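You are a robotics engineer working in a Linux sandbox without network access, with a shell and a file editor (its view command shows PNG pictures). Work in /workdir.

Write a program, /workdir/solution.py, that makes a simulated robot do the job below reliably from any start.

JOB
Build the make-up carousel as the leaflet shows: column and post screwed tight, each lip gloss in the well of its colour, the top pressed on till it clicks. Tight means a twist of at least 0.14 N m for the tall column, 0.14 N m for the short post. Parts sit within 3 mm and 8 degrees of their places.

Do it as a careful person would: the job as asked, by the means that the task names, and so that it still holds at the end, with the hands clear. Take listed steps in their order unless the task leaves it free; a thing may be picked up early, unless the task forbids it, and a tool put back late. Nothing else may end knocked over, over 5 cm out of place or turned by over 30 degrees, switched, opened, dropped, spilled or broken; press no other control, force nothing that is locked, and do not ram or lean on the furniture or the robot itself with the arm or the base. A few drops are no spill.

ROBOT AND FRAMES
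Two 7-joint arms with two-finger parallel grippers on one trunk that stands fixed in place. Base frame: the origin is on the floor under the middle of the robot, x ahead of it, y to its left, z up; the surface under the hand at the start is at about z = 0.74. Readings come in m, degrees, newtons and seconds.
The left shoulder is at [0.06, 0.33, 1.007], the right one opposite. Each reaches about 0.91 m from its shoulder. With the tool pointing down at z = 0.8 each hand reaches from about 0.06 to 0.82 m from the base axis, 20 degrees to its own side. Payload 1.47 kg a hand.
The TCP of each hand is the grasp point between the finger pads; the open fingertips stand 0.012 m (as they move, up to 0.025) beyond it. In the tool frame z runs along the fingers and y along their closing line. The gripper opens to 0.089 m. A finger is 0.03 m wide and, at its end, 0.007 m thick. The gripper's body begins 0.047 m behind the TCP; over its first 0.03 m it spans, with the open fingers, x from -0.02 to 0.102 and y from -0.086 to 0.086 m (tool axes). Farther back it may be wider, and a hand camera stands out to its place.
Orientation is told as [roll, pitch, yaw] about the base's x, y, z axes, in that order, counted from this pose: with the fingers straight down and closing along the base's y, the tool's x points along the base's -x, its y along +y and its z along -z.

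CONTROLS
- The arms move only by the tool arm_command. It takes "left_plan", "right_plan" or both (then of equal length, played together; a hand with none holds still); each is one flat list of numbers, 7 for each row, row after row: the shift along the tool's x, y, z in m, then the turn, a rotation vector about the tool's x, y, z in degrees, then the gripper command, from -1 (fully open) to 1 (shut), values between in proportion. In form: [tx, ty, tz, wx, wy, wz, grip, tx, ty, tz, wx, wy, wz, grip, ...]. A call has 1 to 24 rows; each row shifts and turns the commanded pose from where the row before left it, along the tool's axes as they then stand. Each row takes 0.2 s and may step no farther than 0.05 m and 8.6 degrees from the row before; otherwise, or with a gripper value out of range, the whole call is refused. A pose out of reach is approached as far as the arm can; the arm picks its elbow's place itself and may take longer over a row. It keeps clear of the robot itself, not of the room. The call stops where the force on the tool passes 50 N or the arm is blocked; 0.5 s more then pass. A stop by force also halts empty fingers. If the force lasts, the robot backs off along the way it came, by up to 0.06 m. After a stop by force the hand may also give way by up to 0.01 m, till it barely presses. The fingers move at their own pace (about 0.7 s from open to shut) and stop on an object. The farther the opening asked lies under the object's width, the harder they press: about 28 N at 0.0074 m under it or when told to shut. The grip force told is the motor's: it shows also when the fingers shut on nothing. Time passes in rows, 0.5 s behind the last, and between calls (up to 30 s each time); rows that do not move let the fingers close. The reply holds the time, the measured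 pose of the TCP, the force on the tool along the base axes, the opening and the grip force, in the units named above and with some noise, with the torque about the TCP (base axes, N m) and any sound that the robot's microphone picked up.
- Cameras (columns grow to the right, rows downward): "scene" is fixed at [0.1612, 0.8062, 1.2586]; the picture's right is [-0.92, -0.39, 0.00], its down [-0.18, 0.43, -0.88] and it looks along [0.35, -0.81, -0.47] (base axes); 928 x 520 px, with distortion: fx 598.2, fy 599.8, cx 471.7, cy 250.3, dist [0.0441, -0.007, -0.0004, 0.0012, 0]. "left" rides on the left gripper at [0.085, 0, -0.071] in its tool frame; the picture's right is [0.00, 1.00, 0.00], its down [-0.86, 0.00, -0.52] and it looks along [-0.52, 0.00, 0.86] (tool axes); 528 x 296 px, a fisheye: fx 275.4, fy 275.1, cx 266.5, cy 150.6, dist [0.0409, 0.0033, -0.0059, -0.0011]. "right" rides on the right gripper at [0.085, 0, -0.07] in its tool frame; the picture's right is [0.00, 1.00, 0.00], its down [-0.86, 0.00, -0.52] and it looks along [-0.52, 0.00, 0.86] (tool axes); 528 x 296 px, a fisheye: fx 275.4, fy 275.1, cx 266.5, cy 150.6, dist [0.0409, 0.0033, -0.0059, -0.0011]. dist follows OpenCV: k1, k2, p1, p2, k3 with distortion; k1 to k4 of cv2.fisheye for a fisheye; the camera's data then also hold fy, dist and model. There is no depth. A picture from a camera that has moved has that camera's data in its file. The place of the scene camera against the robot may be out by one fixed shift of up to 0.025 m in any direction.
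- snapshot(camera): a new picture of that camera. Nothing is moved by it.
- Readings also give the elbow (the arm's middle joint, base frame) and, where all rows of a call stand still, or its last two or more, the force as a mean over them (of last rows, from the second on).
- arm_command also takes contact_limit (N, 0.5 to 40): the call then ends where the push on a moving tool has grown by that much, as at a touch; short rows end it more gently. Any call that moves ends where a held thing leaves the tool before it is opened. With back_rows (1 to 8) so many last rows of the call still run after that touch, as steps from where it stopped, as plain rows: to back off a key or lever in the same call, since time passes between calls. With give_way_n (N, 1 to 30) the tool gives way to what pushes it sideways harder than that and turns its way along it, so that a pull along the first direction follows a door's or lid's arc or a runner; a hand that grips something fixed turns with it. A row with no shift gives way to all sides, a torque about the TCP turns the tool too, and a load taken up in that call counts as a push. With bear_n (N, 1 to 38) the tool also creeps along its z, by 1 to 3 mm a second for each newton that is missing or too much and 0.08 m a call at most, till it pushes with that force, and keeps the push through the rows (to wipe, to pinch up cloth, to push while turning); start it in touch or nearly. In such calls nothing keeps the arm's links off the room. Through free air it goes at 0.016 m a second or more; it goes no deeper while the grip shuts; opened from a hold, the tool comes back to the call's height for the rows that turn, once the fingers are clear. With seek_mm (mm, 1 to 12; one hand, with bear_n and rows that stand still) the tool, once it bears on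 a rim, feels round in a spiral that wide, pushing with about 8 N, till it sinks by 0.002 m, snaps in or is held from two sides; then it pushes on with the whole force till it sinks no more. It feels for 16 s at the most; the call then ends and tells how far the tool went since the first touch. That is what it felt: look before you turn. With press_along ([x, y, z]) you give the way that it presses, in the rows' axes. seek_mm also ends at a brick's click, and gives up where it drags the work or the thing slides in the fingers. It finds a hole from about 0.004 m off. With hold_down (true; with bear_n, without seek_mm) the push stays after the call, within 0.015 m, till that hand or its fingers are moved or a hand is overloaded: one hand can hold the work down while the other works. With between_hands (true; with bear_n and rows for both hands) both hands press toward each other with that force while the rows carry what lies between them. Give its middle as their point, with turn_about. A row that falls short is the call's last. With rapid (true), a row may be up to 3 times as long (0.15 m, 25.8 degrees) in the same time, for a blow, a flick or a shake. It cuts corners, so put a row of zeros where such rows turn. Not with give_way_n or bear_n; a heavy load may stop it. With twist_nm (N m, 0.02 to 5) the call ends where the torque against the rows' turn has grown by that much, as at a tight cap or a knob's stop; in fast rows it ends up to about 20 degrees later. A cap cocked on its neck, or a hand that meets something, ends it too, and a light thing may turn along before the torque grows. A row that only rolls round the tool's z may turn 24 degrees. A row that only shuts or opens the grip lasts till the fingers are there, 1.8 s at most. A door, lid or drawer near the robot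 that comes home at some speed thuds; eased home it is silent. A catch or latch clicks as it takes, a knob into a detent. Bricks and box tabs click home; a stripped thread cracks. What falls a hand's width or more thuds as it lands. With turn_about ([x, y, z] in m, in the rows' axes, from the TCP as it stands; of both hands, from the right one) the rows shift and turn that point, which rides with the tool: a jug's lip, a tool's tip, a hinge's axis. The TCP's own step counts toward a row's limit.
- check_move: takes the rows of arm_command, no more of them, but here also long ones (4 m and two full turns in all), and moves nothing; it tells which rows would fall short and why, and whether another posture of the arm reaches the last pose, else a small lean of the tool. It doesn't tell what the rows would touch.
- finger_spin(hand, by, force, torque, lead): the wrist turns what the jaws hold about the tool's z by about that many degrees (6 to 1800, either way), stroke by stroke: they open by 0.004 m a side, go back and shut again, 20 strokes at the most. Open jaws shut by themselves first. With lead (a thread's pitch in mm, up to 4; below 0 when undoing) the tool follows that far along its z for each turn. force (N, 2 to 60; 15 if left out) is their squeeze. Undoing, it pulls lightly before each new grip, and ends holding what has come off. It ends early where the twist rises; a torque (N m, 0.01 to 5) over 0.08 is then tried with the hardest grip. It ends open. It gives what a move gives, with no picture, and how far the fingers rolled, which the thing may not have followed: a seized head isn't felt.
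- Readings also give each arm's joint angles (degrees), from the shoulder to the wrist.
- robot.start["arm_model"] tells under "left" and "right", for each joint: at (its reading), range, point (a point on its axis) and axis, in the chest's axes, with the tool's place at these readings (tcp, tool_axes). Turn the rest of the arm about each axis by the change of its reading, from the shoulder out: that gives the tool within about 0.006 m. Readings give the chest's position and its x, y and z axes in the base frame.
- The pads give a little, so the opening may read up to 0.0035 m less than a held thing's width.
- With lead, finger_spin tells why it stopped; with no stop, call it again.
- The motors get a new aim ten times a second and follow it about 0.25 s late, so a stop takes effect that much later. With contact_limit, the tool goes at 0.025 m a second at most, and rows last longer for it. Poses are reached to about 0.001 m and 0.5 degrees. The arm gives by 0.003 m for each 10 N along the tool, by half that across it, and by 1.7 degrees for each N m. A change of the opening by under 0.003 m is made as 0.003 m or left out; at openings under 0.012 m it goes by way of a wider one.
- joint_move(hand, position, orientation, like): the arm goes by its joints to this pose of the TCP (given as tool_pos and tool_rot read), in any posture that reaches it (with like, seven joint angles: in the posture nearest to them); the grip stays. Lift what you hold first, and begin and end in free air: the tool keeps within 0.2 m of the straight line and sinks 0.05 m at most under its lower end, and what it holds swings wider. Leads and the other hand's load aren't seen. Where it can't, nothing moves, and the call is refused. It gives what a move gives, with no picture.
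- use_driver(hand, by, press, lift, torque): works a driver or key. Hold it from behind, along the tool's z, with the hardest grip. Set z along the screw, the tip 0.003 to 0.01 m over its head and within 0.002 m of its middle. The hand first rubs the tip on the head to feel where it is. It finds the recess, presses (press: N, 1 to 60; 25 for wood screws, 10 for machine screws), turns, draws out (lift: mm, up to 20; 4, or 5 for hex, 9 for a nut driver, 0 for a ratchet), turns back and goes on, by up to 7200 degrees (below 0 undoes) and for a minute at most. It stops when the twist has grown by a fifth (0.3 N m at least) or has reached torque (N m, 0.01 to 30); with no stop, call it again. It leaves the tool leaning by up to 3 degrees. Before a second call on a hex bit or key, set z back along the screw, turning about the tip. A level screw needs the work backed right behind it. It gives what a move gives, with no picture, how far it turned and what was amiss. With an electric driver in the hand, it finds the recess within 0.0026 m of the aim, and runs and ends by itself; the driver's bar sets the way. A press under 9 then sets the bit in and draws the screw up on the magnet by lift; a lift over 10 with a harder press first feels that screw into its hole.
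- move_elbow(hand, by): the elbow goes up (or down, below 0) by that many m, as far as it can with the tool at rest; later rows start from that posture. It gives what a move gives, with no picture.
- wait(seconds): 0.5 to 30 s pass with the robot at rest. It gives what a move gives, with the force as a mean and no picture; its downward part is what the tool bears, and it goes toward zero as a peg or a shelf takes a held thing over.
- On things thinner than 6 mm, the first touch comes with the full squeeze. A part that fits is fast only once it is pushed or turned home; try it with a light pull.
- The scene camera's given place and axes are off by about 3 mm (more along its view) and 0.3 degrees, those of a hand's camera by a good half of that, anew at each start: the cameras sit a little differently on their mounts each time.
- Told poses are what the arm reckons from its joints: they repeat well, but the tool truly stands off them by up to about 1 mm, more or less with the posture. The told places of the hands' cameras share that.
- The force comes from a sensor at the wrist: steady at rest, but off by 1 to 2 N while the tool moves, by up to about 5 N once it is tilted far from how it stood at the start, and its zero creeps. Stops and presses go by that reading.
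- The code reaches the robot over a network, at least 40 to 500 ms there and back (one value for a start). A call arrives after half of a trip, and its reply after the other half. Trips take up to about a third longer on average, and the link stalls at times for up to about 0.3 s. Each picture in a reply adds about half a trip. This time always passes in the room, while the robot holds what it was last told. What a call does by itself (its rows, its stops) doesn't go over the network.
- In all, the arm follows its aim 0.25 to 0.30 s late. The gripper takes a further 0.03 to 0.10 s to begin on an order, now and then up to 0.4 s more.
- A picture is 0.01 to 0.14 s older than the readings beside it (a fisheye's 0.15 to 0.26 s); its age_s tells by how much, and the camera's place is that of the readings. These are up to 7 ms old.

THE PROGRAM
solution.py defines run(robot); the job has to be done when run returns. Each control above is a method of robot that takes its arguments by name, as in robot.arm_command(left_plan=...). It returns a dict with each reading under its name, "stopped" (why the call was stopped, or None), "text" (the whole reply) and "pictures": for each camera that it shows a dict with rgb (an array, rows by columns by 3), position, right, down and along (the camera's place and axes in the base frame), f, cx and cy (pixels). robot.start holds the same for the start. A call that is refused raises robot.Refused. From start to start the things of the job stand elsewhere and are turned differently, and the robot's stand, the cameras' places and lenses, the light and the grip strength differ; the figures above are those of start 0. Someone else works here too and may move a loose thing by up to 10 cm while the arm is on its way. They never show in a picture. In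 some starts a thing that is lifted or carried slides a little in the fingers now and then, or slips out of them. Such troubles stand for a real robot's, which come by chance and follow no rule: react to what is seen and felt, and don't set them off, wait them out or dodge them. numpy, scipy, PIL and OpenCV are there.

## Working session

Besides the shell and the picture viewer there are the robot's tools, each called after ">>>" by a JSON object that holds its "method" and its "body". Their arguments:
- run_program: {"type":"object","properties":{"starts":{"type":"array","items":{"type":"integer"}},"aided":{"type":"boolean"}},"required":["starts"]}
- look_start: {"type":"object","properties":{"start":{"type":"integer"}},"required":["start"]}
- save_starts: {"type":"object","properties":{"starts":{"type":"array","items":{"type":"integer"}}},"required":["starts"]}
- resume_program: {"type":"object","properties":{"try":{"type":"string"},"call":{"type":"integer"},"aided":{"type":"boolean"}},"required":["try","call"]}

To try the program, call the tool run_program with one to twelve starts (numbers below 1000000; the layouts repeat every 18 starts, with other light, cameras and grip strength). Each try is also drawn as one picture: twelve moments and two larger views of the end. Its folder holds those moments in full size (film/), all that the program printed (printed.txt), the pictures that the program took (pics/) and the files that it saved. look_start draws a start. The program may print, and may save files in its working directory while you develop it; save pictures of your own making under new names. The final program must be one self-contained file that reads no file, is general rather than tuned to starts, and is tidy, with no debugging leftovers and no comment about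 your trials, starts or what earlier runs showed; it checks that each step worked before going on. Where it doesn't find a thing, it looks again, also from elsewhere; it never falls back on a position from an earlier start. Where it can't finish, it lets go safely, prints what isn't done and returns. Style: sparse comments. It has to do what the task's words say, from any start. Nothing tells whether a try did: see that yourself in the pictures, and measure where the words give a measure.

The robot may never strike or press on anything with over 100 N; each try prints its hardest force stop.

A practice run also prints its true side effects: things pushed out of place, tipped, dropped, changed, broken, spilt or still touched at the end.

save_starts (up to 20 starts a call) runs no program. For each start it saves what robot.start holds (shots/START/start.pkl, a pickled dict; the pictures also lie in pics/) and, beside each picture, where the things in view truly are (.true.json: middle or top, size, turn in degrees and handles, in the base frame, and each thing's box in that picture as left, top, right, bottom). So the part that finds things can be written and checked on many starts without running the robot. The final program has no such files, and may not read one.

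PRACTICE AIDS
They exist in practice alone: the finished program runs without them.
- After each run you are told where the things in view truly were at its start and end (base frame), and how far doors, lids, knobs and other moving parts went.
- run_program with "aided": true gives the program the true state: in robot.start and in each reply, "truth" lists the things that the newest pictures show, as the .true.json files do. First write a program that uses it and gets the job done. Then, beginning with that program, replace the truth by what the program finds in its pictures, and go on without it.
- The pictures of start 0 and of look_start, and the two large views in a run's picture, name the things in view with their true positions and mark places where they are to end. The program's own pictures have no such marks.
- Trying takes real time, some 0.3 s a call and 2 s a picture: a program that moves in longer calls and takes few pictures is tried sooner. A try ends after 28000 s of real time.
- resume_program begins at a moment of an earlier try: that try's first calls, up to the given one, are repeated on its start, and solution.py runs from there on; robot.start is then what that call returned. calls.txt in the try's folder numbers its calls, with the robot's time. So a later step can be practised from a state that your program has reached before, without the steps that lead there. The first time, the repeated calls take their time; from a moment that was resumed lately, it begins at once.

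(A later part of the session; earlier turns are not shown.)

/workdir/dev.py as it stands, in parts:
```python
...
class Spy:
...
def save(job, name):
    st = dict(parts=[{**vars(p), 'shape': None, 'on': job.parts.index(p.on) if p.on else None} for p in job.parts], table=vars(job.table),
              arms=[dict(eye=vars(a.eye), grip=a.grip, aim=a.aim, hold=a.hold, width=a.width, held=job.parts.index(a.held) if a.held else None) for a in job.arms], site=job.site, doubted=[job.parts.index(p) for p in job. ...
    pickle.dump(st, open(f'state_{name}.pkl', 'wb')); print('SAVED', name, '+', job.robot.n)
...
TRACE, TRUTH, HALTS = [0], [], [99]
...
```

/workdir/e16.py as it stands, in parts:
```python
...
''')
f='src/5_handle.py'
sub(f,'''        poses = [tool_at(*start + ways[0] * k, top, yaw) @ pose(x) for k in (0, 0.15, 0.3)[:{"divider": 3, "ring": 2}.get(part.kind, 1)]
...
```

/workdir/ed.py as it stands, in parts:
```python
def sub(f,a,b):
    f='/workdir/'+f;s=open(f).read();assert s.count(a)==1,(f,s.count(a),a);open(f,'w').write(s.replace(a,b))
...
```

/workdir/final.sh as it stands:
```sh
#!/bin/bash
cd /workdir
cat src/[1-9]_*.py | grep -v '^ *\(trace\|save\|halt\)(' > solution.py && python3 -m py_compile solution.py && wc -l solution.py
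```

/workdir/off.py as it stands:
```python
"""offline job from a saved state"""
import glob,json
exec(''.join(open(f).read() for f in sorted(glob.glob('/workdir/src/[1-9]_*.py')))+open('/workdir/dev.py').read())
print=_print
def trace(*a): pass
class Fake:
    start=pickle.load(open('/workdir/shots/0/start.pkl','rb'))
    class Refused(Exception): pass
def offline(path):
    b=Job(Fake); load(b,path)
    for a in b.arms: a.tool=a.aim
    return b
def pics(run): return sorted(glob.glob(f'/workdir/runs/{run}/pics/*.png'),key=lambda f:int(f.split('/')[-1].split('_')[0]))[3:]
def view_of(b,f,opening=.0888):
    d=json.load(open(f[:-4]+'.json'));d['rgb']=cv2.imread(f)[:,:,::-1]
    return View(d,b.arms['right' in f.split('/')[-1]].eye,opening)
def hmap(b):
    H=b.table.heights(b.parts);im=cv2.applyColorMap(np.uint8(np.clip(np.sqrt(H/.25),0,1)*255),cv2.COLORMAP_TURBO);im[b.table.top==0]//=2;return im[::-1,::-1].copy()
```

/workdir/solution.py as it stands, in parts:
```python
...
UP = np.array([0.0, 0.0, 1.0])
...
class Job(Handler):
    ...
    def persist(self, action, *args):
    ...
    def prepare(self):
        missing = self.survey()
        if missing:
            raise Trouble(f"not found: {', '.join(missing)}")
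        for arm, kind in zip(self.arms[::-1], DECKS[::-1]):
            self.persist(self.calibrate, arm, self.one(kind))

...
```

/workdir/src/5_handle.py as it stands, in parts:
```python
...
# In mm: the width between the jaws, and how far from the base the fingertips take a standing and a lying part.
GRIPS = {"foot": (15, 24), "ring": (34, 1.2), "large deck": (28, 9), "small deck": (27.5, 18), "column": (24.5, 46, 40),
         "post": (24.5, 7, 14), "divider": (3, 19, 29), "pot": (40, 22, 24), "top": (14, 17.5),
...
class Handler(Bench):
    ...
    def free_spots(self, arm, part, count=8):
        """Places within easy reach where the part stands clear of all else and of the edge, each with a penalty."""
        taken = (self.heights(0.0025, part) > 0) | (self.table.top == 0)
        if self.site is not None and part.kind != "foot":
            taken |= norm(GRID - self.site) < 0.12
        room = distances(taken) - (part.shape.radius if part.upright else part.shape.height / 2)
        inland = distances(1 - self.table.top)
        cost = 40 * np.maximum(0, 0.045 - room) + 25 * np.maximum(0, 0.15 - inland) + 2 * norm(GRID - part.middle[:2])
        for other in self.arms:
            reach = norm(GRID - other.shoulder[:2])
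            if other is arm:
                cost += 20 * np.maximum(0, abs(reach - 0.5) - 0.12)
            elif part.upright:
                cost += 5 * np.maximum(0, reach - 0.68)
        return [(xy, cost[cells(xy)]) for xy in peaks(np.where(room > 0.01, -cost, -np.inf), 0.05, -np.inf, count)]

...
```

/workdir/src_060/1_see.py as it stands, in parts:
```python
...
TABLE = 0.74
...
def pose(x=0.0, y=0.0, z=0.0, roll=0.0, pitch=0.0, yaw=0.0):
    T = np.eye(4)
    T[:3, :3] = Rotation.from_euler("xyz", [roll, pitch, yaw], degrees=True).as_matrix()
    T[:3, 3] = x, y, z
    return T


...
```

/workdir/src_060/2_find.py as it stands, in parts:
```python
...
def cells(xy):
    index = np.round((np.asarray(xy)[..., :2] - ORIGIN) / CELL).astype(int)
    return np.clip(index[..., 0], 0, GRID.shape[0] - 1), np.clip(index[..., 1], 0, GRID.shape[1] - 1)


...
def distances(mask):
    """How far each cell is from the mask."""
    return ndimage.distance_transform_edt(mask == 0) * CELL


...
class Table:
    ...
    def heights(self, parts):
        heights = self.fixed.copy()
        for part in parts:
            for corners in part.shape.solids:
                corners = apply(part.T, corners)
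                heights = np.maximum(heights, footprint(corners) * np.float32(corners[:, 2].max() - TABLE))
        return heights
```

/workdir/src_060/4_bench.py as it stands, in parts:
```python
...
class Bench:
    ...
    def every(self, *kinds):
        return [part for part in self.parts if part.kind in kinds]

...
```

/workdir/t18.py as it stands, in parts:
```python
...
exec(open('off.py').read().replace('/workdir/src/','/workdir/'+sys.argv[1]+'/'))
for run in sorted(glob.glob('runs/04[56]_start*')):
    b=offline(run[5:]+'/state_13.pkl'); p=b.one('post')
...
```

```bash
cd /workdir && cat > t19.py <<'EOF'
import sys
exec(open('off.py').read().replace('/workdir/src/','/workdir/'+sys.argv[1]+'/'))
for run in sorted(glob.glob('runs/04[56]_start*')):
    n=int(run.split('start')[1])%18
    line=f'{n:2d}'
    for k,kind in ((1,'large deck'),(2,'column'),(7,'pot'),(10,'pot'),(12,'small deck'),(14,'red'),(18,'top')):
        b=offline(run[5:]+f'/state_{k}.pkl'); p=[q for q in b.every(kind) if q.on is None][0]
        inland=distances(1-b.table.top)
        p.T=pose(*b.site,TABLE+.1)
        vals=[]
        for arm in b.arms:
            s=b.free_spots(arm,p)
            xy,c=s[0]
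            room=distances((b.heights(0.0025,p)>0))[cells(xy)]-p.shape.radius
            vals.append(f'{inland[cells(xy)]*1e3:3.0f}/{room*1e3:2.0f}/{c:.1f}')
        line+=f' {kind[:3]} '+' '.join(vals)
    print(line,flush=True)
EOF
(python3 t19.py src_060 > v/t19a.txt 2>&1 &) ; python3 t19.py src > v/t19b.txt 2>&1; sleep 3; cat v/t19a.txt; echo; cat v/t19b.txt
```

```text
13 lar 115/21/1.5 115/21/1.5 col 238/65/0.4 143/67/0.4 pot 242/65/0.4 112/67/0.4 pot 242/65/0.4 100/60/0.4 sma 112/47/0.5 112/47/0.5 red 242/65/0.4 143/67/0.4 top 242/66/0.4 150/67/0.4
14 lar 120/25/2.4 338/18/2.3 col 145/65/0.4 145/65/0.4 pot 143/68/0.4 143/68/0.4 pot 145/68/0.4 145/68/0.4 sma 250/47/0.5 103/31/1.0 red 145/68/0.4 145/68/0.4 top 272/66/0.4 103/66/0.4
15 lar 190/29/1.1 188/29/2.0 col  88/65/0.4  88/65/0.4 pot 115/66/0.4 115/66/0.4 pot 210/68/0.4  88/68/0.4 sma 192/66/0.5 112/67/0.5 red  88/65/0.4  88/65/0.4 top 173/65/0.4 168/65/0.4
16 lar 152/32/1.0 125/30/1.5 col  88/65/0.4  88/65/0.4 pot  85/65/0.4  85/65/0.4 pot  85/68/0.4  85/68/0.4 sma 145/51/0.5 112/67/0.5 red  85/65/0.4  85/65/0.4 top 220/66/0.4  85/66/0.4
17 lar 252/30/1.1 188/22/1.4 col 150/65/0.4 150/65/0.4 pot 150/65/0.4 150/65/0.4 pot 150/65/0.4 150/65/0.4 sma 312/68/0.5 150/54/0.5 red 128/66/0.4 128/66/0.4 top 285/66/0.4 148/66/0.4
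 0 lar 112/18/3.6 332/11/3.7 col 225/46/0.4 118/68/0.4 pot 173/66/0.4  70/67/0.4 pot  70/67/0.4  70/67/0.4 sma 108/41/0.7 112/60/0.6 red 230/66/0.4  88/66/0.4 top  82/68/0.4  82/68/0.4
 1 lar 138/22/1.7 115/23/3.9 col  90/65/0.4  45/32/0.8 pot  80/68/0.4  45/24/1.2 pot  80/68/0.4  45/24/1.2 sma 112/56/0.7 218/45/1.0 red  88/68/0.4 112/45/0.4 top  78/66/0.4  78/69/0.4
 2 lar 110/14/1.7 110/14/1.7 col 192/65/0.4  68/53/0.4 pot 192/65/0.4  65/52/0.4 pot 192/65/0.4  75/67/0.4 sma 110/44/0.5 110/44/0.5 red 192/65/0.4  68/67/0.4 top 103/65/0.4 103/65/0.4
 3 lar 180/45/1.2 240/10/3.0 col 200/68/0.4 173/45/0.4 pot 215/67/0.4 188/47/0.6 pot 205/67/0.4 128/57/0.4 sma 192/66/0.5 145/45/0.9 red 212/65/0.4 168/66/0.4 top  88/66/0.4  88/66/0.4
 4 lar 118/21/1.5 115/21/2.6 col 150/65/0.4  70/66/0.4 pot 150/65/0.4  80/67/0.4 pot 150/65/0.4  88/66/0.4 sma 118/56/0.5 100/32/1.2 red 150/65/0.4  95/67/0.4 top 150/66/0.4  80/67/0.4
 5 lar 178/11/1.8 178/11/2.5 col  90/65/0.4  90/65/0.4 pot  90/65/0.4  90/65/0.4 pot  90/68/0.4  90/68/0.4 sma 218/64/0.5 103/36/0.8 red  90/68/0.4  90/68/0.4 top 220/66/0.4 105/67/0.4
 6 lar 130/35/1.0 108/43/2.1 col 162/67/0.4  95/46/0.4 pot 100/56/0.4 100/56/0.4 pot 100/56/0.4 100/56/0.4 sma 140/67/0.5 118/46/0.5 red 118/67/0.4 118/67/0.4 top 106/66/0.4 106/66/0.4
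 7 lar 170/16/1.6 108/15/2.0 col 110/65/0.4 110/65/0.4 pot 110/65/0.4 110/65/0.4 pot 110/65/0.4 110/65/0.4 sma 143/46/0.5 110/46/0.8 red 112/65/0.4 112/65/0.4 top 235/66/0.4 110/66/0.4
 8 lar 290/45/0.8 112/18/1.6 col 155/65/0.4 155/65/0.4 pot 278/67/0.4 155/65/0.4 pot 152/65/0.4 152/65/0.4 sma 202/51/0.5 120/49/0.5 red 155/65/0.4 155/65/0.4 top 152/66/0.4 152/66/0.4
 9 lar 235/31/1.0 188/19/1.6 col 110/65/0.4 110/65/0.4 pot 108/58/0.4 108/58/0.4 pot 135/66/0.4 135/66/0.4 sma 268/68/0.5 180/49/0.5 red 110/65/0.4 110/65/0.4 top 248/66/0.4 245/66/0.4
10 lar 258/28/1.3 110/14/1.7 col 158/65/0.4 158/65/0.4 pot 158/68/0.4 158/68/0.4 pot 180/65/0.4 135/65/0.4 sma 205/46/0.5 112/46/0.5 red 158/65/0.4 158/65/0.4 top 248/65/0.4 115/66/0.4
11 lar 112/17/1.9 118/23/3.2 col  58/68/0.4  52/38/0.9 pot  65/68/0.4  52/31/1.2 pot  65/68/0.4 228/28/1.1 sma 112/46/0.8 138/31/1.0 red  98/66/0.4 115/65/0.4 top  88/67/0.4 135/66/0.4
12 lar 135/40/0.8 140/45/2.2 col 103/65/0.4  85/66/0.4 pot 128/68/0.4  65/67/0.4 pot 128/68/0.4  70/68/0.4 sma 118/66/0.5 110/64/1.6 red 128/65/0.4  92/66/0.4 top 158/66/0.4  78/52/0.4

13 lar 150/11/1.8 150/11/1.8 col 238/65/0.4 192/66/0.4 pot 242/65/0.4 150/67/0.4 pot 242/65/0.4 170/67/0.4 sma 150/41/0.6 150/41/0.6 red 242/65/0.4 208/66/0.4 top 242/66/0.4 150/67/0.4
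14 lar 120/25/3.2 338/18/2.3 col 150/65/0.4 150/65/0.4 pot 150/68/0.4 150/68/0.4 pot 150/68/0.4 150/68/0.4 sma 250/47/0.5 155/45/1.1 red 150/68/0.4 150/68/0.4 top 272/66/0.4 185/66/0.4
15 lar 190/29/1.1 188/29/2.0 col 188/66/0.4 188/66/0.4 pot 210/67/0.4 160/66/0.4 pot 210/68/0.4 155/67/0.4 sma 192/66/0.5 150/67/0.8 red 173/67/0.4 173/67/0.4 top 173/65/0.4 168/65/0.4
16 lar 152/32/1.0 150/32/1.7 col 152/48/0.4 152/48/0.4 pot 150/46/0.4 150/46/0.4 pot 152/45/0.4 152/45/0.4 sma 155/45/0.5 150/47/0.9 red 150/49/0.4 150/49/0.4 top 220/66/0.4 155/66/0.4
17 lar 252/30/1.1 188/22/1.4 col 150/65/0.4 150/65/0.4 pot 150/65/0.4 150/65/0.4 pot 150/65/0.4 150/65/0.4 sma 312/68/0.5 150/54/0.5 red 170/66/0.4 170/66/0.4 top 285/66/0.4 150/66/0.4
 0 lar 115/16/4.5 332/11/3.7 col 225/46/0.4 152/69/0.4 pot 173/66/0.4 150/66/0.4 pot 173/66/0.4 150/66/0.4 sma 278/45/0.8 150/54/0.8 red 230/66/0.4 150/66/0.4 top 158/67/0.4 150/67/0.5
 1 lar 140/22/2.0 140/22/4.3 col 150/65/0.5 250/45/1.5 pot 152/68/0.6 255/42/1.7 pot 150/69/0.6 255/42/1.7 sma 150/44/0.9 218/45/1.0 red 150/68/0.5 150/65/0.5 top 150/67/0.6 150/69/0.7
 2 lar 258/16/1.8 125/10/2.5 col 192/65/0.4 155/66/0.4 pot 192/65/0.4 155/66/0.4 pot 192/65/0.4 150/67/0.4 sma 258/45/0.6 150/41/1.0 red 192/65/0.4 155/66/0.4 top 235/67/0.4 150/66/0.4
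 3 lar 180/45/1.2 240/10/3.0 col 200/68/0.4 173/45/0.4 pot 215/67/0.4 188/47/0.6 pot 205/67/0.4 160/67/0.4 sma 192/66/0.5 150/49/1.0 red 212/65/0.4 168/66/0.4 top 175/67/0.4 150/66/0.4
 4 lar 150/20/1.6 150/20/3.0 col 150/65/0.4 283/44/0.9 pot 150/65/0.4 292/44/1.1 pot 150/65/0.4 292/44/1.1 sma 150/54/0.5 150/29/1.4 red 150/65/0.4 150/68/0.6 top 150/66/0.4 150/69/0.7
 5 lar 178/11/1.8 178/11/2.5 col 198/61/0.4 170/66/0.4 pot 155/66/0.4 155/66/0.4 pot 208/67/0.4 158/66/0.4 sma 218/64/0.5 150/39/1.0 red 200/68/0.4 158/68/0.4 top 220/66/0.4 155/67/0.4
 6 lar 150/30/1.2 150/30/2.7 col 162/67/0.4 150/67/0.7 pot 175/66/0.4 315/47/0.8 pot 175/67/0.4 315/47/0.8 sma 150/67/0.5 150/39/0.8 red 152/66/0.4 150/68/0.4 top 155/66/0.4 158/66/0.4
 7 lar 170/16/1.6 150/15/2.6 col 228/66/0.4 150/66/0.5 pot 222/67/0.4 150/67/0.6 pot 220/67/0.4 150/67/0.6 sma 158/49/0.5 150/49/1.4 red 222/68/0.4 150/68/0.5 top 235/66/0.4 150/66/0.8
 8 lar 290/45/0.8 150/18/1.9 col 155/65/0.4 155/65/0.4 pot 278/67/0.4 155/65/0.4 pot 152/65/0.4 152/65/0.4 sma 202/51/0.5 150/46/0.7 red 155/65/0.4 155/65/0.4 top 152/66/0.4 152/66/0.4
 9 lar 235/31/1.0 188/19/1.6 col 220/67/0.4 272/66/0.4 pot 225/67/0.4 225/67/0.4 pot 240/68/0.4 240/68/0.4 sma 268/68/0.5 180/49/0.5 red 198/67/0.4 258/66/0.4 top 248/66/0.4 245/66/0.4
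10 lar 258/28/1.3 150/13/2.1 col 158/65/0.4 158/65/0.4 pot 158/68/0.4 158/68/0.4 pot 180/65/0.4 158/68/0.4 sma 205/46/0.5 150/44/0.9 red 158/65/0.4 158/65/0.4 top 248/65/0.4 155/66/0.4
11 lar 225/27/2.0 118/23/4.0 col 150/65/0.6 220/30/0.9 pot 150/68/0.7 220/22/1.2 pot 150/68/0.7 228/28/1.1 sma 150/46/1.0 150/31/1.0 red 150/65/0.6 162/66/0.4 top 152/67/0.7 150/67/0.4
12 lar 150/40/0.9 150/45/2.2 col 152/60/0.4 280/46/0.9 pot 165/49/0.4 290/45/1.2 pot 150/68/0.4 290/45/1.2 sma 150/67/0.6 215/20/1.9 red 175/66/0.4 150/68/0.5 top 158/66/0.4 150/44/0.7
```

```bash
cd /workdir && python3 - <<'EOF'
import sys; sys.path.insert(0,'/workdir')
from ed import *
sub('src/5_handle.py','25 * np.maximum(0, 0.15 - inland)','15 * np.maximum(0, 0.14 - inland)')
EOF
cat full.sh build.sh tr.sh; sed -n 1,75p dev.py; grep -n "SLOT_R" src/1_see.py src/2_find.py
```

```text
#!/bin/bash
cat > /workdir/x.py <<EOT
def run(robot):
    b = Job(Spy(robot)); HALTS[0] = ${1:-1}
    try:
        b.prepare(); save(b, 0); b.build(); b.finish(); print('BUILT')
    except Halt: pass
    except Trouble as t: print('GAVE UP', t)
EOT
/workdir/build.sh dev.py x.py
#!/bin/bash
# ./build.sh [dev files...]
cd /workdir
cat src/[1-9]_*.py "$@" > solution.py && python3 -m py_compile solution.py && wc -l solution.py
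#!/bin/bash
sed 's/  */ /g;s/np.float[0-9]*//g;s/array//g;s/\[ /[/g' /workdir/runs/$1/trace.txt | cut -c1-${2:-170}


# ---- dev only
import re, pickle, os, sys, time
np.set_printoptions(precision=1, suppress=True, linewidth=200)
Job.done = property(lambda self: len(STEPS) - len(self.pending()))
class Spy:
    def __init__(self, robot, n=0):
        self.r, self.n, self.start, self.Refused = robot, n, dict(robot.start), robot.Refused
        if len(self.start.get('pictures', {})) < 3:
            self.start['pictures'] = {h: self.snapshot(camera=h)['pictures'][h] for h in ('left', 'right')}
    def __getattr__(self, name):
        f = getattr(self.r, name)
        def g(**k):
            self.n += 1
            o = f(**k)
            if o.get('truth'): TRUTH[:] = o['truth']['things'] if isinstance(o['truth'], dict) else o['truth']
            with open('log.txt', 'a') as fl:
                opt = {a: (len(b)//7 if 'plan' in a else b) for a, b in k.items()}
                h = k.get('hand', 'left' if 'left_plan' in k else 'right')
                extra = [l for l in o['text'].split('\n') if not re.match(r'(left|right)_|chest|time|(left|right) joints allow', l)]
                print(self.n, name, opt, *([o['time']] + [o[f'{h}_{x}'] for x in ('tool_pos', 'tool_rot', 'wrist_force', 'ft_torque', 'opening', 'joint angles')] + extra if 'time' in o and name != 'snapshot' else extra if name == 'check_move' else []), file=fl)
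            return o
        return g
def overlay(v, parts, name, k=2):
    im = np.clip(v.balanced(.1)*290, 0, 255).astype(np.uint8)[:, :, ::-1]; im = cv2.resize(im, None, fx=k, fy=k, interpolation=cv2.INTER_CUBIC)
    m = cv2.resize(v.clear, None, fx=k, fy=k, interpolation=0); im[cv2.morphologyEx(m, cv2.MORPH_GRADIENT, np.ones((2, 2), np.uint8)) > 0] = (255, 0, 0)
    for shape, T in parts:
        for x, y in (v.outline(shape, T)[1]+.5)*k-.5: cv2.circle(im, (int(x*8), int(y*8)), 4, (0, 255, 0), -1, cv2.LINE_AA, 3)
    cv2.imwrite(name+'.png', im)
def vec(T): return np.r_[T[:3, 3]*1e3, Rotation.from_matrix(T[:3, :3]).as_euler('xyz', degrees=True)]
def dif(a, b): d = difference(a, b); return np.r_[d[:3]*1e3, np.degrees(d[3:])]
def save(job, name):
    st = dict(parts=[{**vars(p), 'shape': None, 'on': job.parts.index(p.on) if p.on else None} for p in job.parts], table=vars(job.table),
              arms=[dict(eye=vars(a.eye), grip=a.grip, aim=a.aim, hold=a.hold, width=a.width, held=job.parts.index(a.held) if a.held else None) for a in job.arms], site=job.site, doubted=[job.parts.index(p) for p in job.doubted])
    pickle.dump(st, open(f'state_{name}.pkl', 'wb')); print('SAVED', name, '+', job.robot.n)
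def load(job, path):
    st = pickle.load(open('/workdir/runs/'+path, 'rb'))
    job.parts = [Part(d['kind'], d['T']) for d in st['parts']]
    for p, d in zip(job.parts, st['parts']):
        vars(p).update(d); p.shape = small_deck(p.wells) if p.wells else SHAPES[p.kind]
        p.on = None if d['on'] is None else job.parts[d['on']]
    job.site = st.get('site', job.one('foot').T[:2, 3]); job.doubted = [job.parts[i] for i in st.get('doubted', [])]
    job.table = Table.__new__(Table); vars(job.table).update(st['table'])
    for a, d in zip(job.arms, st['arms']):
        vars(a.eye).update(d['eye']); a.grip, a.aim, a.hold = d['grip'], d['aim'], d['hold']
        a.width = d.get('width', 0)
        assert not hasattr(job.robot, 'r') or norm((a.aim - a.tool)[:3, 3]) < .004, 'replay differs'
        a.held = None if d['held'] is None else job.parts[d['held']]
TRACE, TRUTH, HALTS = [0], [], [99]
QUIET = ['took', 'gauge', 'sight', 'try', 'home', 'down', 'cal', 'site', 'thread', 'spin', 'press']
def trace(tag, view, shape, T, text):
    TRACE[0] += 1
    if view is not None: overlay(view, [(shape, T)], f'o{TRACE[0]:03d}_{tag}')
    print(TRACE[0], tag, text, file=open('trace.txt', 'a'))
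_print, MUTE = print, ['SAVED', 'DROP']
def print(*a, **k):
    if 'file' not in k: _print(*a, file=open('trace.txt', 'a'))
    if 'file' in k or not str(a[0]).startswith(tuple(MUTE)): _print(*a, **k)
class Halt(Exception): pass
def halt(job):
    save(job, f'trouble{TRACE[0]}')
    HALTS[0] -= 1
    if HALTS[0] < 0: raise Halt
def true_hold(arm):
    if not TRUTH: return ''
    m = apply(arm.tool @ arm.hold, [0, 0, arm.held.shape.height / 2])
    t = min(TRUTH, key=lambda t: norm(np.array(t['centre']) - m))
    d = (np.array(t['centre']) - m) @ arm.tool[:3, :3] * 1e3
    return f"true {d}" if norm(d) < 30 else ''
def probe(b, arm, goal, z0, z1, offsets, limit=2, step=.0006):
    for dx, dy in offsets:
        g = goal @ pose(dx*MM, dy*MM)
        arm.line(moved(g, z=z0), .005); pre = (inv(goal) @ arm.tool)[:3, 3]*1e3
        ok = arm.line(moved(g, z=z1), step, contact_limit=limit)
src/1_see.py:151:SEAT_R, SLOT_R, WELL_R = 62.0, 64.0, 44.0
src/1_see.py:167:        shape.solid(placed(ring_of(23.5, 16), SEAT_R, yaw + 45), 0, 12).solid(placed(box_of(28, 5), SLOT_R, yaw), 0, 14)
src/1_see.py:171:            wall = placed(box_of(25, 1.53) + [0, side], SLOT_R, yaw)
```

```bash
cd /workdir && sed -n 1,200p src/1_see.py
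```

```text
"""Builds the make-up carousel with two arms, guided by the hand cameras and by touch."""
import contextlib
import copy
import functools
import itertools
import re

import cv2
import numpy as np
from scipy import ndimage
from scipy.spatial.transform import Rotation

MM = 0.001
TABLE = 0.74
UP = np.array([0.0, 0.0, 1.0])
DOWN = np.diag([-1.0, 1.0, -1.0])


# ---------------------------------------------------------------- geometry

def pose(x=0.0, y=0.0, z=0.0, roll=0.0, pitch=0.0, yaw=0.0):
    T = np.eye(4)
    T[:3, :3] = Rotation.from_euler("xyz", [roll, pitch, yaw], degrees=True).as_matrix()
    T[:3, 3] = x, y, z
    return T


def moved(T, x=0.0, y=0.0, z=0.0):
    return pose(x, y, z) @ T


def turned(T, yaw):
    out = pose(yaw=yaw) @ T
    out[:3, 3] = T[:3, 3]
    return out


def twist(v):
    T = pose(*v[:3])
    T[:3, :3] = Rotation.from_rotvec(v[3:]).as_matrix()
    return T


def apply(T, points):
    return np.asarray(points) @ T[:3, :3].T + T[:3, 3]


def inv(T):
    return np.linalg.inv(T)


def norm(v):
    return np.linalg.norm(v, axis=-1)


def wrap(angle, period=360.0):
    return (angle + period / 2) % period - period / 2


def bearing(v):
    return np.degrees(np.arctan2(v[1], v[0]))


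def between(a, b):
    return np.degrees(np.arccos(np.clip(a @ b / (norm(a) * norm(b)), -1, 1)))


def ring_of(r, n=40):
    a = np.arange(n) * 2 * np.pi / n
    return r * np.stack([np.cos(a), np.sin(a)], 1)


def box_of(hx, hy):
    return np.array([[hx, hy], [-hx, hy], [-hx, -hy], [hx, -hy]], float)


def placed(outline, radius, yaw):
    return (outline + [radius, 0]) @ pose(yaw=yaw)[:2, :2].T


# ---------------------------------------------------------------- the parts

# Each channel is a mix of red, green and blue that is high on a face of that colour.
CHANNELS = {"light": (.33, .34, .33), "brass": (.6, .4, -1), "pink": (.8, -1, .2), "teal": (-1, .6, .4),
            "red": (1, -.5, -.5), "orange": (1, 0, -1), "brown": (1.4, -.4, -1), "purple": (.3, -1, .7)}
# Ranges of hue, saturation and value.
COLOURS = {"purple": (-115, -70, .28, 1, .1, 2), "pink": (-48, -10, .2, 1, .08, 2), "red": (-9, 9, .42, 1, .12, 2),
           "brown": (9, 27, .25, .62, .1, .45), "orange": (19, 31, .6, 1, .26, 2), "brass": (31, 56, .42, 1, .12, 2),
           "teal": (-200, -160, .3, 1, .1, 2)}
GLOSSES = ("red", "orange", "brown", "purple")


class Shape:
    """Prisms and the edges that a camera can see of them, in mm over the middle of the base."""

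    def __init__(self, period=None):
        self.period = period
        self.solids, self.hulls, self.edges = [], [], np.zeros((0, 14))

    def edge(self, a, b, left, right, colour, solid=-1):
        a, b = np.array(a) * MM, np.array(b) * MM
        n = max(1, round(norm(b - a) / 0.002))
        points = a + np.outer((np.arange(n) + 0.5) / n, b - a)
        rest = np.r_[(b - a) / norm(b - a), left, right, list(CHANNELS).index(colour), solid]
        self.edges = np.r_[self.edges, np.c_[points, np.tile(rest, (n, 1))]]

    def rim(self, outline, z, hole=False):
        """The border of a light face that looks up."""
        outline = outline[::-1] if hole else outline
        for a, b in zip(outline, np.roll(outline, -1, 0)):
            self.edge([*a, z], [*b, z], UP, 0 * UP, "light")
        return self

    def solid(self, outline, z0, z1, colour=None):
        corners = np.array([[*p, z] for z in (z0, z1) for p in outline]) * MM
        self.solids.append(corners)
        if colour:
            ahead = np.roll(outline, -1, 0)
            sides = np.c_[(ahead - outline)[:, ::-1] * [1, -1], np.zeros(len(outline))]
            for a, b, side, before in zip(outline, ahead, sides, np.roll(sides, 1, 0)):
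                self.edge([*a, z1], [*b, z1], UP, side, colour, len(self.hulls))
                self.edge([*a, z0], [*b, z0], side, -UP, colour, len(self.hulls))
                self.edge([*a, z0], [*a, z1], before, side, colour, len(self.hulls))
            self.hulls.append((corners, colour))
        return self

    def rods(self, colour, *steps):
        for r, z0, z1 in steps:
            self.solid(ring_of(r, 24 if r < 15 else 48), z0, z1, colour)
        return self

    @property
    def corners(self):
        return np.vstack(self.solids)

    def points(self):
        """Points all over the surface."""
        rims = [np.linspace(a, b, 6) for corners in self.solids for a, b in zip(*np.split(corners, 2))]
        return np.vstack([np.vstack(rims) * [k, k, 1] for k in (1, 0.7, 0.4)])

    @property
    def height(self):
        return self.corners[:, 2].max()

    @property
    def radius(self):
        return norm(self.corners[:, :2]).max()


SEAT_R, SLOT_R, WELL_R = 62.0, 64.0, 44.0
HUB_H = 28.3


def deck(outer, rim_height):
    shape, outside, inside = Shape(90), ring_of(outer, 24), ring_of(outer - 3, 24)
    for k in range(24):
        shape.solid(np.array([outside[k - 1], outside[k], inside[k], inside[k - 1]]), 0, rim_height)
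    shape.solid(ring_of(outer), 0, 3.6).solid(ring_of(13.3), 0, HUB_H)
    shape.rim(ring_of(outer, 120), rim_height).rim(ring_of(outer - 3, 120), rim_height, hole=True)
    return shape.rim(ring_of(13.3), HUB_H).rim(ring_of(8, 30), HUB_H, hole=True)


def large_deck():
    shape = deck(95, 18)
    for yaw in range(0, 360, 90):
        shape.solid(placed(ring_of(23.5, 16), SEAT_R, yaw + 45), 0, 12).solid(placed(box_of(28, 5), SLOT_R, yaw), 0, 14)
        shape.rim(placed(ring_of(23.5), SEAT_R, yaw + 45), 12)
        shape.rim(placed(ring_of(20.45), SEAT_R, yaw + 45), 12, hole=True)
        for side in (-3.6, 3.6):
            wall = placed(box_of(25, 1.53) + [0, side], SLOT_R, yaw)
            for a, b in (wall[:2], wall[2:]):
                shape.edge([*a, 14], [*b, 14], UP, 0 * UP, "light")
    return shape


def small_deck(colours=()):
    shape = deck(66.2, 11.7)
    for k, colour in enumerate(colours):
        shape.solid(placed(box_of(12.4, 12.4), WELL_R, 90 * k), 4.5, 17.1, colour)
    return shape


SHAPES = {
    "foot": Shape().solid(ring_of(72), 0, 12).rim(ring_of(72, 100), 12)
                   .rods("brass", (12, 12, 16), (7.5, 16, 53.5), (3.7, 53.5, 65.7)),
    "ring": Shape().solid(ring_of(17), 0, 9).rim(ring_of(14.35), 9, hole=True).rim(ring_of(11.05), 9),
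    "large deck": large_deck(),
    "small deck": small_deck(),
    "column": Shape().rods("brass", (12.2, 0, 65.5), (7.3, 65.5, 103), (3.7, 103, 115.2)),
    "post": Shape().rods("brass", (12.3, 0, 26.3), (8.6, 26.3, 55.8), (4.1, 55.8, 64.8)),
    "divider": Shape(180).solid(box_of(27.5, 1.5), 0, 44, "teal"),
    "pot": Shape().rods("pink", (20, 0, 46)).rim(ring_of(17), 46, hole=True),
    "top": Shape().solid(ring_of(12), 0, 12.5).rods("pink", (31, 12.5, 20)).rods("brass", (6.9, 14.7, 38))
                  .solid(ring_of(4), 38, 43).rim(ring_of(28, 60), 20, hole=True),
    **{colour: Shape(90).solid(box_of(8.7, 8.7), 0, 39, colour).solid(box_of(8.8, 8.8), 39, 62, "brass")
       for colour in GLOSSES},
}
```

```bash
cd /workdir && cat > x.py <<'EOT'
def run(robot):
    b = Job(Spy(robot)); HALTS[0] = 6
    try:
        b.prepare(); save(b, 0)
        while b.done < 7:
            b.persist(b.advance); save(b, b.done)
        print('SEVEN')
    except Halt: pass
    except Trouble as t: print('GAVE UP', t)
EOT
./build.sh dev.py x.py
```

```text
1941 solution.py
```

>>> {"method": "run_program", "body": {"starts": [202,204,217,245], "aided": true}}

```text
start 202: the program ran to its end; ended at 649 s after 275 calls; force stops 0; side effects: none; picture: runs/061_start202/film.png
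truly, at the start (base frame, m): carousel foot middle [0.591, -0.047, 0.773], turned -78.0 degrees; bearing ring middle [0.452, -0.117, 0.744], turned -25.0 degrees; bearing ring middle [0.776, -0.138, 0.744], turned -67.0 degrees; divider middle [0.478, 0.33, 0.768], turned -90.0 degrees; brush pot middle [0.756, 0.015, 0.763], turned -24.0 degrees; divider middle [0.511, 0.33, 0.768], turned -90.0 degrees; brush pot middle [0.761, 0.098, 0.763], turned 149.0 degrees; divider middle [0.55, 0.33, 0.768], turned -90.0 degrees; brush pot middle [0.558, 0.447, 0.763], turned 85.0 degrees; divider middle [0.586, 0.33, 0.768], turned -90.0 degrees; brush pot middle [0.755, 0.289, 0.763], turned -46.0 degrees; lip gloss middle [0.8, -0.249, 0.771], turned 30.0 degrees; lip gloss middle [0.693, -0.312, 0.771], turned 93.0 degrees; lip gloss middle [0.715, -0.254, 0.771], turned -10.0 degrees; lip gloss middle [0.68, 0.106, 0.771], turned 147.0 degrees; large deck middle [0.532, 0.156, 0.754], turned -93.0 degrees
truly, at the end (base frame, m): carousel foot middle [0.559, -0.028, 0.773], turned -114.0 degrees; bearing ring middle [0.776, -0.138, 0.744], turned -67.0 degrees; divider middle [0.497, -0.041, 0.791], turned -170.0 degrees; brush pot middle [0.756, 0.015, 0.763], turned -24.0 degrees; divider middle [0.572, -0.092, 0.791], turned -80.0 degrees; brush pot middle [0.761, 0.098, 0.763], turned 149.0 degrees; divider middle [0.548, 0.036, 0.791], turned 100.0 degrees; brush pot middle [0.558, 0.447, 0.763], turned 85.0 degrees; divider middle [0.624, -0.019, 0.791], turned 10.0 degrees; brush pot middle [0.755, 0.289, 0.763], turned -46.0 degrees; lip gloss middle [0.8, -0.249, 0.771], turned 30.0 degrees; lip gloss middle [0.693, -0.312, 0.771], turned 93.0 degrees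; lip gloss middle [0.715, -0.254, 0.771], turned -10.0 degrees; lip gloss middle [0.68, 0.106, 0.771], turned 147.0 degrees; large deck middle [0.559, -0.028, 0.779], turned -170.0 degrees; small deck middle [0.564, -0.248, 0.754], turned 4.0 degrees
SEVEN

start 204: the program ran to its end; ended at 828 s after 355 calls; force stops 0; side effects: none; picture: runs/061_start204/film.png
truly, at the start (base frame, m): carousel foot middle [0.552, -0.011, 0.773], turned -90.0 degrees; bearing ring middle [0.651, -0.154, 0.744], turned -24.0 degrees; bearing ring middle [0.387, 0.031, 0.744], turned 54.0 degrees; divider middle [0.428, 0.38, 0.768], turned -90.0 degrees; brush pot middle [0.653, 0.484, 0.763], turned -12.0 degrees; divider middle [0.461, 0.38, 0.768], turned -90.0 degrees; brush pot middle [0.741, 0.371, 0.763], turned -126.0 degrees; divider middle [0.5, 0.38, 0.768], turned -90.0 degrees; brush pot middle [0.733, 0.006, 0.763], turned 162.0 degrees; divider middle [0.536, 0.38, 0.768], turned -90.0 degrees; brush pot middle [0.69, 0.184, 0.763], turned -42.0 degrees; lip gloss middle [0.555, -0.389, 0.771], turned 20.0 degrees; lip gloss middle [0.444, -0.021, 0.771], turned 97.0 degrees; lip gloss middle [0.441, -0.384, 0.771], turned -107.0 degrees; lip gloss middle [0.419, -0.066, 0.771], turned 93.0 degrees; large deck middle [0.49, 0.222, 0.754], turned 93.0 degrees
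truly, at the end (base frame, m): carousel foot middle [0.577, 0.0, 0.773], turned -126.0 degrees; bearing ring middle [0.387, 0.031, 0.744], turned 54.0 degrees; divider middle [0.513, -0.012, 0.791], turned -171.0 degrees; brush pot middle [0.653, 0.484, 0.763], turned -12.0 degrees; divider middle [0.589, -0.064, 0.791], turned -81.0 degrees; brush pot middle [0.741, 0.371, 0.763], turned -126.0 degrees; divider middle [0.568, 0.064, 0.791], turned -81.0 degrees; brush pot middle [0.733, 0.006, 0.763], turned 162.0 degrees; divider middle [0.641, 0.009, 0.791], turned 9.0 degrees; brush pot middle [0.69, 0.184, 0.763], turned -42.0 degrees; lip gloss middle [0.555, -0.389, 0.771], turned 20.0 degrees; lip gloss middle [0.444, -0.021, 0.771], turned 97.0 degrees; lip gloss middle [0.441, -0.384, 0.771], turned -107.0 degrees; lip gloss middle [0.419, -0.066, 0.771], turned 93.0 degrees; large deck middle [0.576, 0.0, 0.779], turned 9.0 degrees; small deck middle [0.515, -0.211, 0.754], turned 86.0 degrees
Trying again: the ring slipped out of the fingers.
Trying again: the large deck didn't go home.
Trying again: the large deck didn't go home.
SEVEN

start 217: the program ran to its end; ended at 679 s after 299 calls; force stops 0; side effects: none; picture: runs/061_start217/film.png
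truly, at the start (base frame, m): carousel foot middle [0.672, 0.0, 0.773], turned -92.0 degrees; bearing ring middle [0.547, -0.054, 0.744], turned 147.0 degrees; bearing ring middle [0.499, -0.119, 0.744], turned 48.0 degrees; divider middle [0.528, 0.38, 0.768], turned -90.0 degrees; brush pot middle [0.732, 0.122, 0.763], turned -73.0 degrees; divider middle [0.561, 0.38, 0.768], turned -90.0 degrees; brush pot middle [0.811, 0.016, 0.763], turned -42.0 degrees; divider middle [0.6, 0.38, 0.768], turned -90.0 degrees; brush pot middle [0.724, 0.399, 0.763], turned 85.0 degrees; divider middle [0.636, 0.38, 0.768], turned -90.0 degrees; brush pot middle [0.833, 0.234, 0.763], turned -117.0 degrees; lip gloss middle [0.5, -0.362, 0.771], turned 67.0 degrees; lip gloss middle [0.698, 0.245, 0.771], turned -35.0 degrees; lip gloss middle [0.483, -0.216, 0.771], turned 44.0 degrees; lip gloss middle [0.816, -0.234, 0.771], turned 43.0 degrees; large deck middle [0.569, 0.187, 0.754], turned -1.0 degrees
truly, at the end (base frame, m): carousel foot middle [0.575, 0.002, 0.773], turned -131.0 degrees; bearing ring middle [0.665, 0.305, 0.744], turned 177.0 degrees; divider middle [0.624, 0.044, 0.791], turned 39.0 degrees; brush pot middle [0.732, 0.122, 0.763], turned -73.0 degrees; divider middle [0.536, 0.053, 0.791], turned -51.0 degrees; brush pot middle [0.811, 0.016, 0.763], turned -42.0 degrees; divider middle [0.616, -0.048, 0.791], turned -51.0 degrees; brush pot middle [0.724, 0.399, 0.763], turned 85.0 degrees; divider middle [0.524, -0.037, 0.791], turned -141.0 degrees; brush pot middle [0.833, 0.234, 0.763], turned -117.0 degrees; lip gloss middle [0.5, -0.362, 0.771], turned 67.0 degrees; lip gloss middle [0.698, 0.245, 0.771], turned -35.0 degrees; lip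 gloss middle [0.483, -0.216, 0.771], turned 44.0 degrees; lip gloss middle [0.816, -0.234, 0.771], turned 43.0 degrees; large deck middle [0.575, 0.002, 0.779], turned -51.0 degrees; small deck middle [0.668, -0.189, 0.754], turned -44.0 degrees
SEVEN

start 245: the program ran to its end; ended at 727 s after 317 calls; force stops 0; side effects: none; picture: runs/061_start245/film.png
truly, at the start (base frame, m): carousel foot middle [0.608, 0.066, 0.773], turned -91.0 degrees; bearing ring middle [0.753, 0.081, 0.744], turned 134.0 degrees; bearing ring middle [0.463, 0.018, 0.744], turned 139.0 degrees; divider middle [0.478, 0.43, 0.768], turned -90.0 degrees; brush pot middle [0.762, 0.011, 0.763], turned -135.0 degrees; divider middle [0.511, 0.43, 0.768], turned -90.0 degrees; brush pot middle [0.66, -0.056, 0.763], turned -101.0 degrees; divider middle [0.55, 0.43, 0.768], turned -90.0 degrees; brush pot middle [0.747, 0.325, 0.763], turned -36.0 degrees; divider middle [0.586, 0.43, 0.768], turned -90.0 degrees; brush pot middle [0.634, 0.5, 0.763], turned -29.0 degrees; lip gloss middle [0.655, -0.119, 0.771], turned 125.0 degrees; lip gloss middle [0.597, -0.4, 0.771], turned 23.0 degrees; lip gloss middle [0.657, -0.19, 0.771], turned -175.0 degrees; lip gloss middle [0.711, -0.205, 0.771], turned 144.0 degrees; large deck middle [0.557, 0.263, 0.754], turned -90.0 degrees
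truly, at the end (base frame, m): carousel foot middle [0.517, 0.059, 0.773], turned -126.0 degrees; bearing ring middle [0.753, 0.081, 0.744], turned 134.0 degrees; divider middle [0.58, 0.042, 0.791], turned -16.0 degrees; brush pot middle [0.762, 0.011, 0.763], turned -135.0 degrees; divider middle [0.456, 0.076, 0.791], turned 163.0 degrees; brush pot middle [0.66, -0.056, 0.763], turned -101.0 degrees; divider middle [0.533, 0.121, 0.791], turned -106.0 degrees; brush pot middle [0.747, 0.325, 0.763], turned -36.0 degrees; divider middle [0.501, -0.004, 0.791], turned -106.0 degrees; brush pot middle [0.634, 0.5, 0.763], turned -29.0 degrees; lip gloss middle [0.655, -0.119, 0.771], turned 125.0 degrees; lip gloss middle [0.597, -0.4, 0.771], turned 23.0 degrees; lip gloss middle [0.657, -0.19, 0.771], turned -175.0 degrees; lip gloss middle [0.711, -0.205, 0.771], turned 144.0 degrees; large deck middle [0.517, 0.058, 0.779], turned -106.0 degrees; small deck middle [0.505, -0.139, 0.754], turned 153.0 degrees
Trying again: the large deck has slid in the fingers.
Trying again: the divider slipped out of the fingers.
SEVEN
```

```bash
cd /workdir && ./final.sh; ./tr.sh 061_start204 150 | sed -n 1,110p
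```

```text
1662 solution.py
1 cal right [1.7 0.2 -1. -0.1 -0. 0. ]
2 cal left [-0.2 2.5 -0.4 0. 0.1 0. ]
SAVED 0 + 35
3 site [577.5 0. ] 0.6
4 sight foot 0.81 [2.7 0.5 0. 0. 0. -0. ]
5 took left 0.0150 [1.6 -1.1 -0.1] [552.1 -9.8 788.7 179.8 0.1 59.9]
6 down True [-0.8 0.6 -0. 0.1 -0.1 0.1] [-0.5 0.9 -4.6] [577.5 0. 740. 0. 0. -30. ]
7 sight foot 0.75 [-0.8 0.6 0. -0. 0. 0. ]
8 unwind right [3.4 -6.5 -11.7 102.2 -1.1 84. -53.2]
9 sight ring 0.94 [0.7 1.8 0. -0. -0. 0. ]
10 took right 0.0336 [-0.1 0.2 -0.2] [651.4 -154.5 765.1 180. 0.1 89.9]
11 slip 0.0 0.0336 stopped in row 6 (right hand): the held thing left the tool; the commanded pose is now the measured one [605. -57.5 842.9 179.9 0.1
Trying again: the ring slipped out of the fingers.
SAVED trouble11 + 70
12 sight foot 0.73 [0.3 0.4 -0. 0. 0. 0. ]
13 spot ring [(1.0, ([606.3, -101. , 740. , -0. , -0. , -0. ]))]
14 sight ring 0.97 [-0.1 0.2 0. 0. 0. 0. ]
15 took right 0.0329 [0.5 0.2 0.1] [606.1 -101.2 766.1 -179.9 0. -74.9]
16 down True [0.4 -0.3 -0.2 0. -0.1 -0.3] [0. 0.3 0.3] [640. -170. 740. 0. 0. 15.]
17 sight ring 0.93 [0.5 -0.2 0. 0. 0. -0. ]
18 took right 0.0339 [0. 0.3 0.3] [640.3 -171.1 764.8 179.9 0. -45. ]
19 gauge ring 1.00 -0.8 true [-0.7 0.1 0.4] 0.0339
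20 sight foot 0.73 [0.3 -0.2 0. 0. 0. -0. ]
21 try 0.0 0.0 at[-0.2 0.1] z32.4 F[0. 0.2 -0.1] 
22 home 0.3 F[0.1 -0.4 0.3] HIT
23 sight ring 0.79 [-0.3 -0.1 0. 0. 0. 0. ]
24 confirm ring [0.3]
25 sight ring 0.75 [0. 0.2 0. 0. -0. 0. ]
26 confirm ring [0.2]
SAVED 1 + 122
27 sight large deck 0.89 [0. 0.1 0. 0. -0. 0.2]
28 took left 0.0280 [-1.1 0.5 1.7] [489.9 222.5 773.6 -179.8 -0.2 -87.6]
29 gauge large deck 0.77 -0.2 true [-0.3 0.4 0.4] 0.0280
30 sight foot 0.74 [0.3 -0.4 0. -0. -0. -0. ]
31 try 0.0 0.0 at[0.2 0.3] z23.2 F[0. 0. -1.6] 
32 home 5.4 F[-0.3 -0.1 0.1] HIT
Trying again: the large deck didn't go home.
SAVED trouble32 + 151
33 down True [0.3 0.6 5.6 -0.1 -0.1 0.3] [0.1 0.3 -1.6] [472.5 222.5 740. 0. 0. -30. ]
34 sight large deck 0.87 [0.4 0.6 -0. 0. 0. 0.8]
35 took left 0.0273 [0.1 0.4 0.2] [472.5 223.2 773.8 180. 0.2 -134.5]
36 gauge large deck 0.84 -0.3 true [-0. 0.4 -0.1] 0.0273
37 sight foot 0.80 [-0.7 -0.3 0. -0. -0. -0. ]
38 try 0.0 0.0 at[-0.1 -0.1] z22.7 F[0. 0.2 -1.3] 
39 home 6.8 F[-0.2 0.3 0. ] HIT
Trying again: the large deck didn't go home.
SAVED trouble39 + 184
40 down True [0.3 -0.4 6.9 0.3 -0.1 -0.5] [-0.1 0.4 -0.5] [475. 222.5 740. 0. 0. -45. ]
41 sight large deck 0.89 [-0.1 -0.2 0. 0. -0. -0.4]
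42 took left 0.0269 [0. 0.2 1.3] [474.5 222.8 773.3 179.8 0.1 -150.4]
43 gauge large deck 0.85 -0.1 true [0. 0.3 0.2] 0.0269
44 sight foot 0.82 [-0.2 0.2 0. -0. -0. -0. ]
45 try 0.0 0.0 at[-0.1 0. ] z22.8 F[-0.1 0. -2. ] 
46 home 0.1 F[0.1 0.3 -0.1] HIT
47 sight large deck 0.88 [0.2 -0.1 -0. 0. 0. -0.2]
48 confirm large deck [0.2]
49 sight large deck 0.88 [0.5 0. -0. 0. 0. -0.2]
50 confirm large deck [0.5]
SAVED 2 + 218
51 unwind right [2.8 -6.2 -11. 101.8 -1.1 84.3 -53.3]
52 sight column 0.55 [1.7 1.4 0. -0. 0. -0. ]
53 took right 0.0248 [-0.2 -0.1 0.4] [514.8 -324.9 818.7 179.9 0. 75.1]
54 gauge column 0.51 -1.7 0.0248
55 sight large deck 0.94 [0.2 0.2 0. 0. -0. -0.3]
56 try 0.0 0.0 at[-0.1 -0. ] z6.9 F[0. 0.1 -1.1] 
57 thread 4.6 F[-0.1 -0.2 0.5] HIT
58 spin 867.3 'fingers rolled: 900.0\nstrokes: 6'
59 spin 866.0 'fingers rolled: 524.0\nstrokes: 5\nstopped: the twist at the wrist rose to the torque asked for'
SAVED 3 + 245
60 sight divider 0.66 [0. 1.7 0. 0. 3.2 -0. ]
61 took left 0.0032 [-2.2 -0.2 1.3] [428.4 370.3 789.7 177. 0. -90.7]
62 gauge divider 0.59 -1.5 true [1.1 0.1 -0.6] 0.0028
63 sight large deck 0.90 [-0.1 -0.4 0. 0. -0. -5.1]
64 try 0.0 0.0 at[0.2 0.4] z4.6 F[0.4 -0.1 0.1] 
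65 home -1.1 F[0.5 -0.2 0.8] HIT
66 sight divider 0.46 [2.7 -1.3 -0.2 -3.3 -0.6 0. ]
67 sight large deck 0.84 [0. -0.2 0. 0. -0. 0.3]
68 confirm divider [2.5 2.5]
69 sight divider 0.53 [-0.1 2.1 -0.3 1.8 0.3 0.1]
70 sight large deck 0.92 [0.1 -0.4 -0. 0. -0. 0.2]
71 confirm divider [1.4 2.1]
SAVED 4 + 275
72 sight divider 0.57 [0.2 2.1 0. -0.1 -4.7 0.1]
73 took left 0.0028 [0.7 -0.1 -0.1] [459.1 371. 787.4 -174.9 -0.1 -90.8]
74 gauge divider 0.77 -1.2 true [0.1 -0.3 0.2] 0.0028
75 sight large deck 0.89 [-0.1 0. 0. 0. -0. 0.4]
76 try 0.0 0.0 at[0.4 0.2] z4.6 F[0.3 -0.1 -0.1] 
77 home 0.4 F[0.3 -0.5 1.1] HIT
78 sight divider 0.51 [1.4 0. -0.2 0.3 -1.8 -0.4]
79 sight large deck 0.76 [0.1 -0.2 0. 0. 0. 0.3]
80 confirm divider [0.8 0.4]
81 sight divider 0.72 [-1.6 -0.5 0. -0.4 2.3 0.1]
82 sight large deck 0.86 [0.2 0. -0. -0. 0. 0.1]
83 confirm divider [0.8 1.1]
SAVED 5 + 299
84 sight divider 0.67 [-0.1 0.5 -0.1 0. 3.2 0.9]
85 took left 0.0028 [-0.2 -0.3 0.3] [500.6 389.4 789.2 -176.9 -0.1 90.6]
86 gauge divider 0.55 -0.8 true [1.4 -0.3 -0.8] 0.0028
87 sight large deck 0.85 [-0. 0.4 0. 0. -0. -0.1]
88 try 0.0 0.0 at[-0.3 -0.1] z4.4 F[0. -0.4 -0.1] 
89 home -0.8 F[0.1 -0.2 0.9] HIT
90 sight divider 0.94 [0. -7.1 0. -1.4 7.9 -1. ]
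91 sight large deck 0.84 [-0.1 -0.4 0. -0. 0. -0.9]
92 confirm divider [7.3 6.7]
93 sight divider 0.84 [-5. -1.8 0.7 -2.3 13. -0.6]
94 sight large deck 0.79 [0.1 -0.6 -0. 0. 0. -0.8]
95 confirm divider [1. 1.2]
96 sight divider 0.69 [-3.5 2.5 0.4 -1.8 10.2 -0. ]
97 sight large deck 0.81 [-0.1 -0.4 0. -0. 0. -0.8]
98 confirm divider [3.2 3.4]
```

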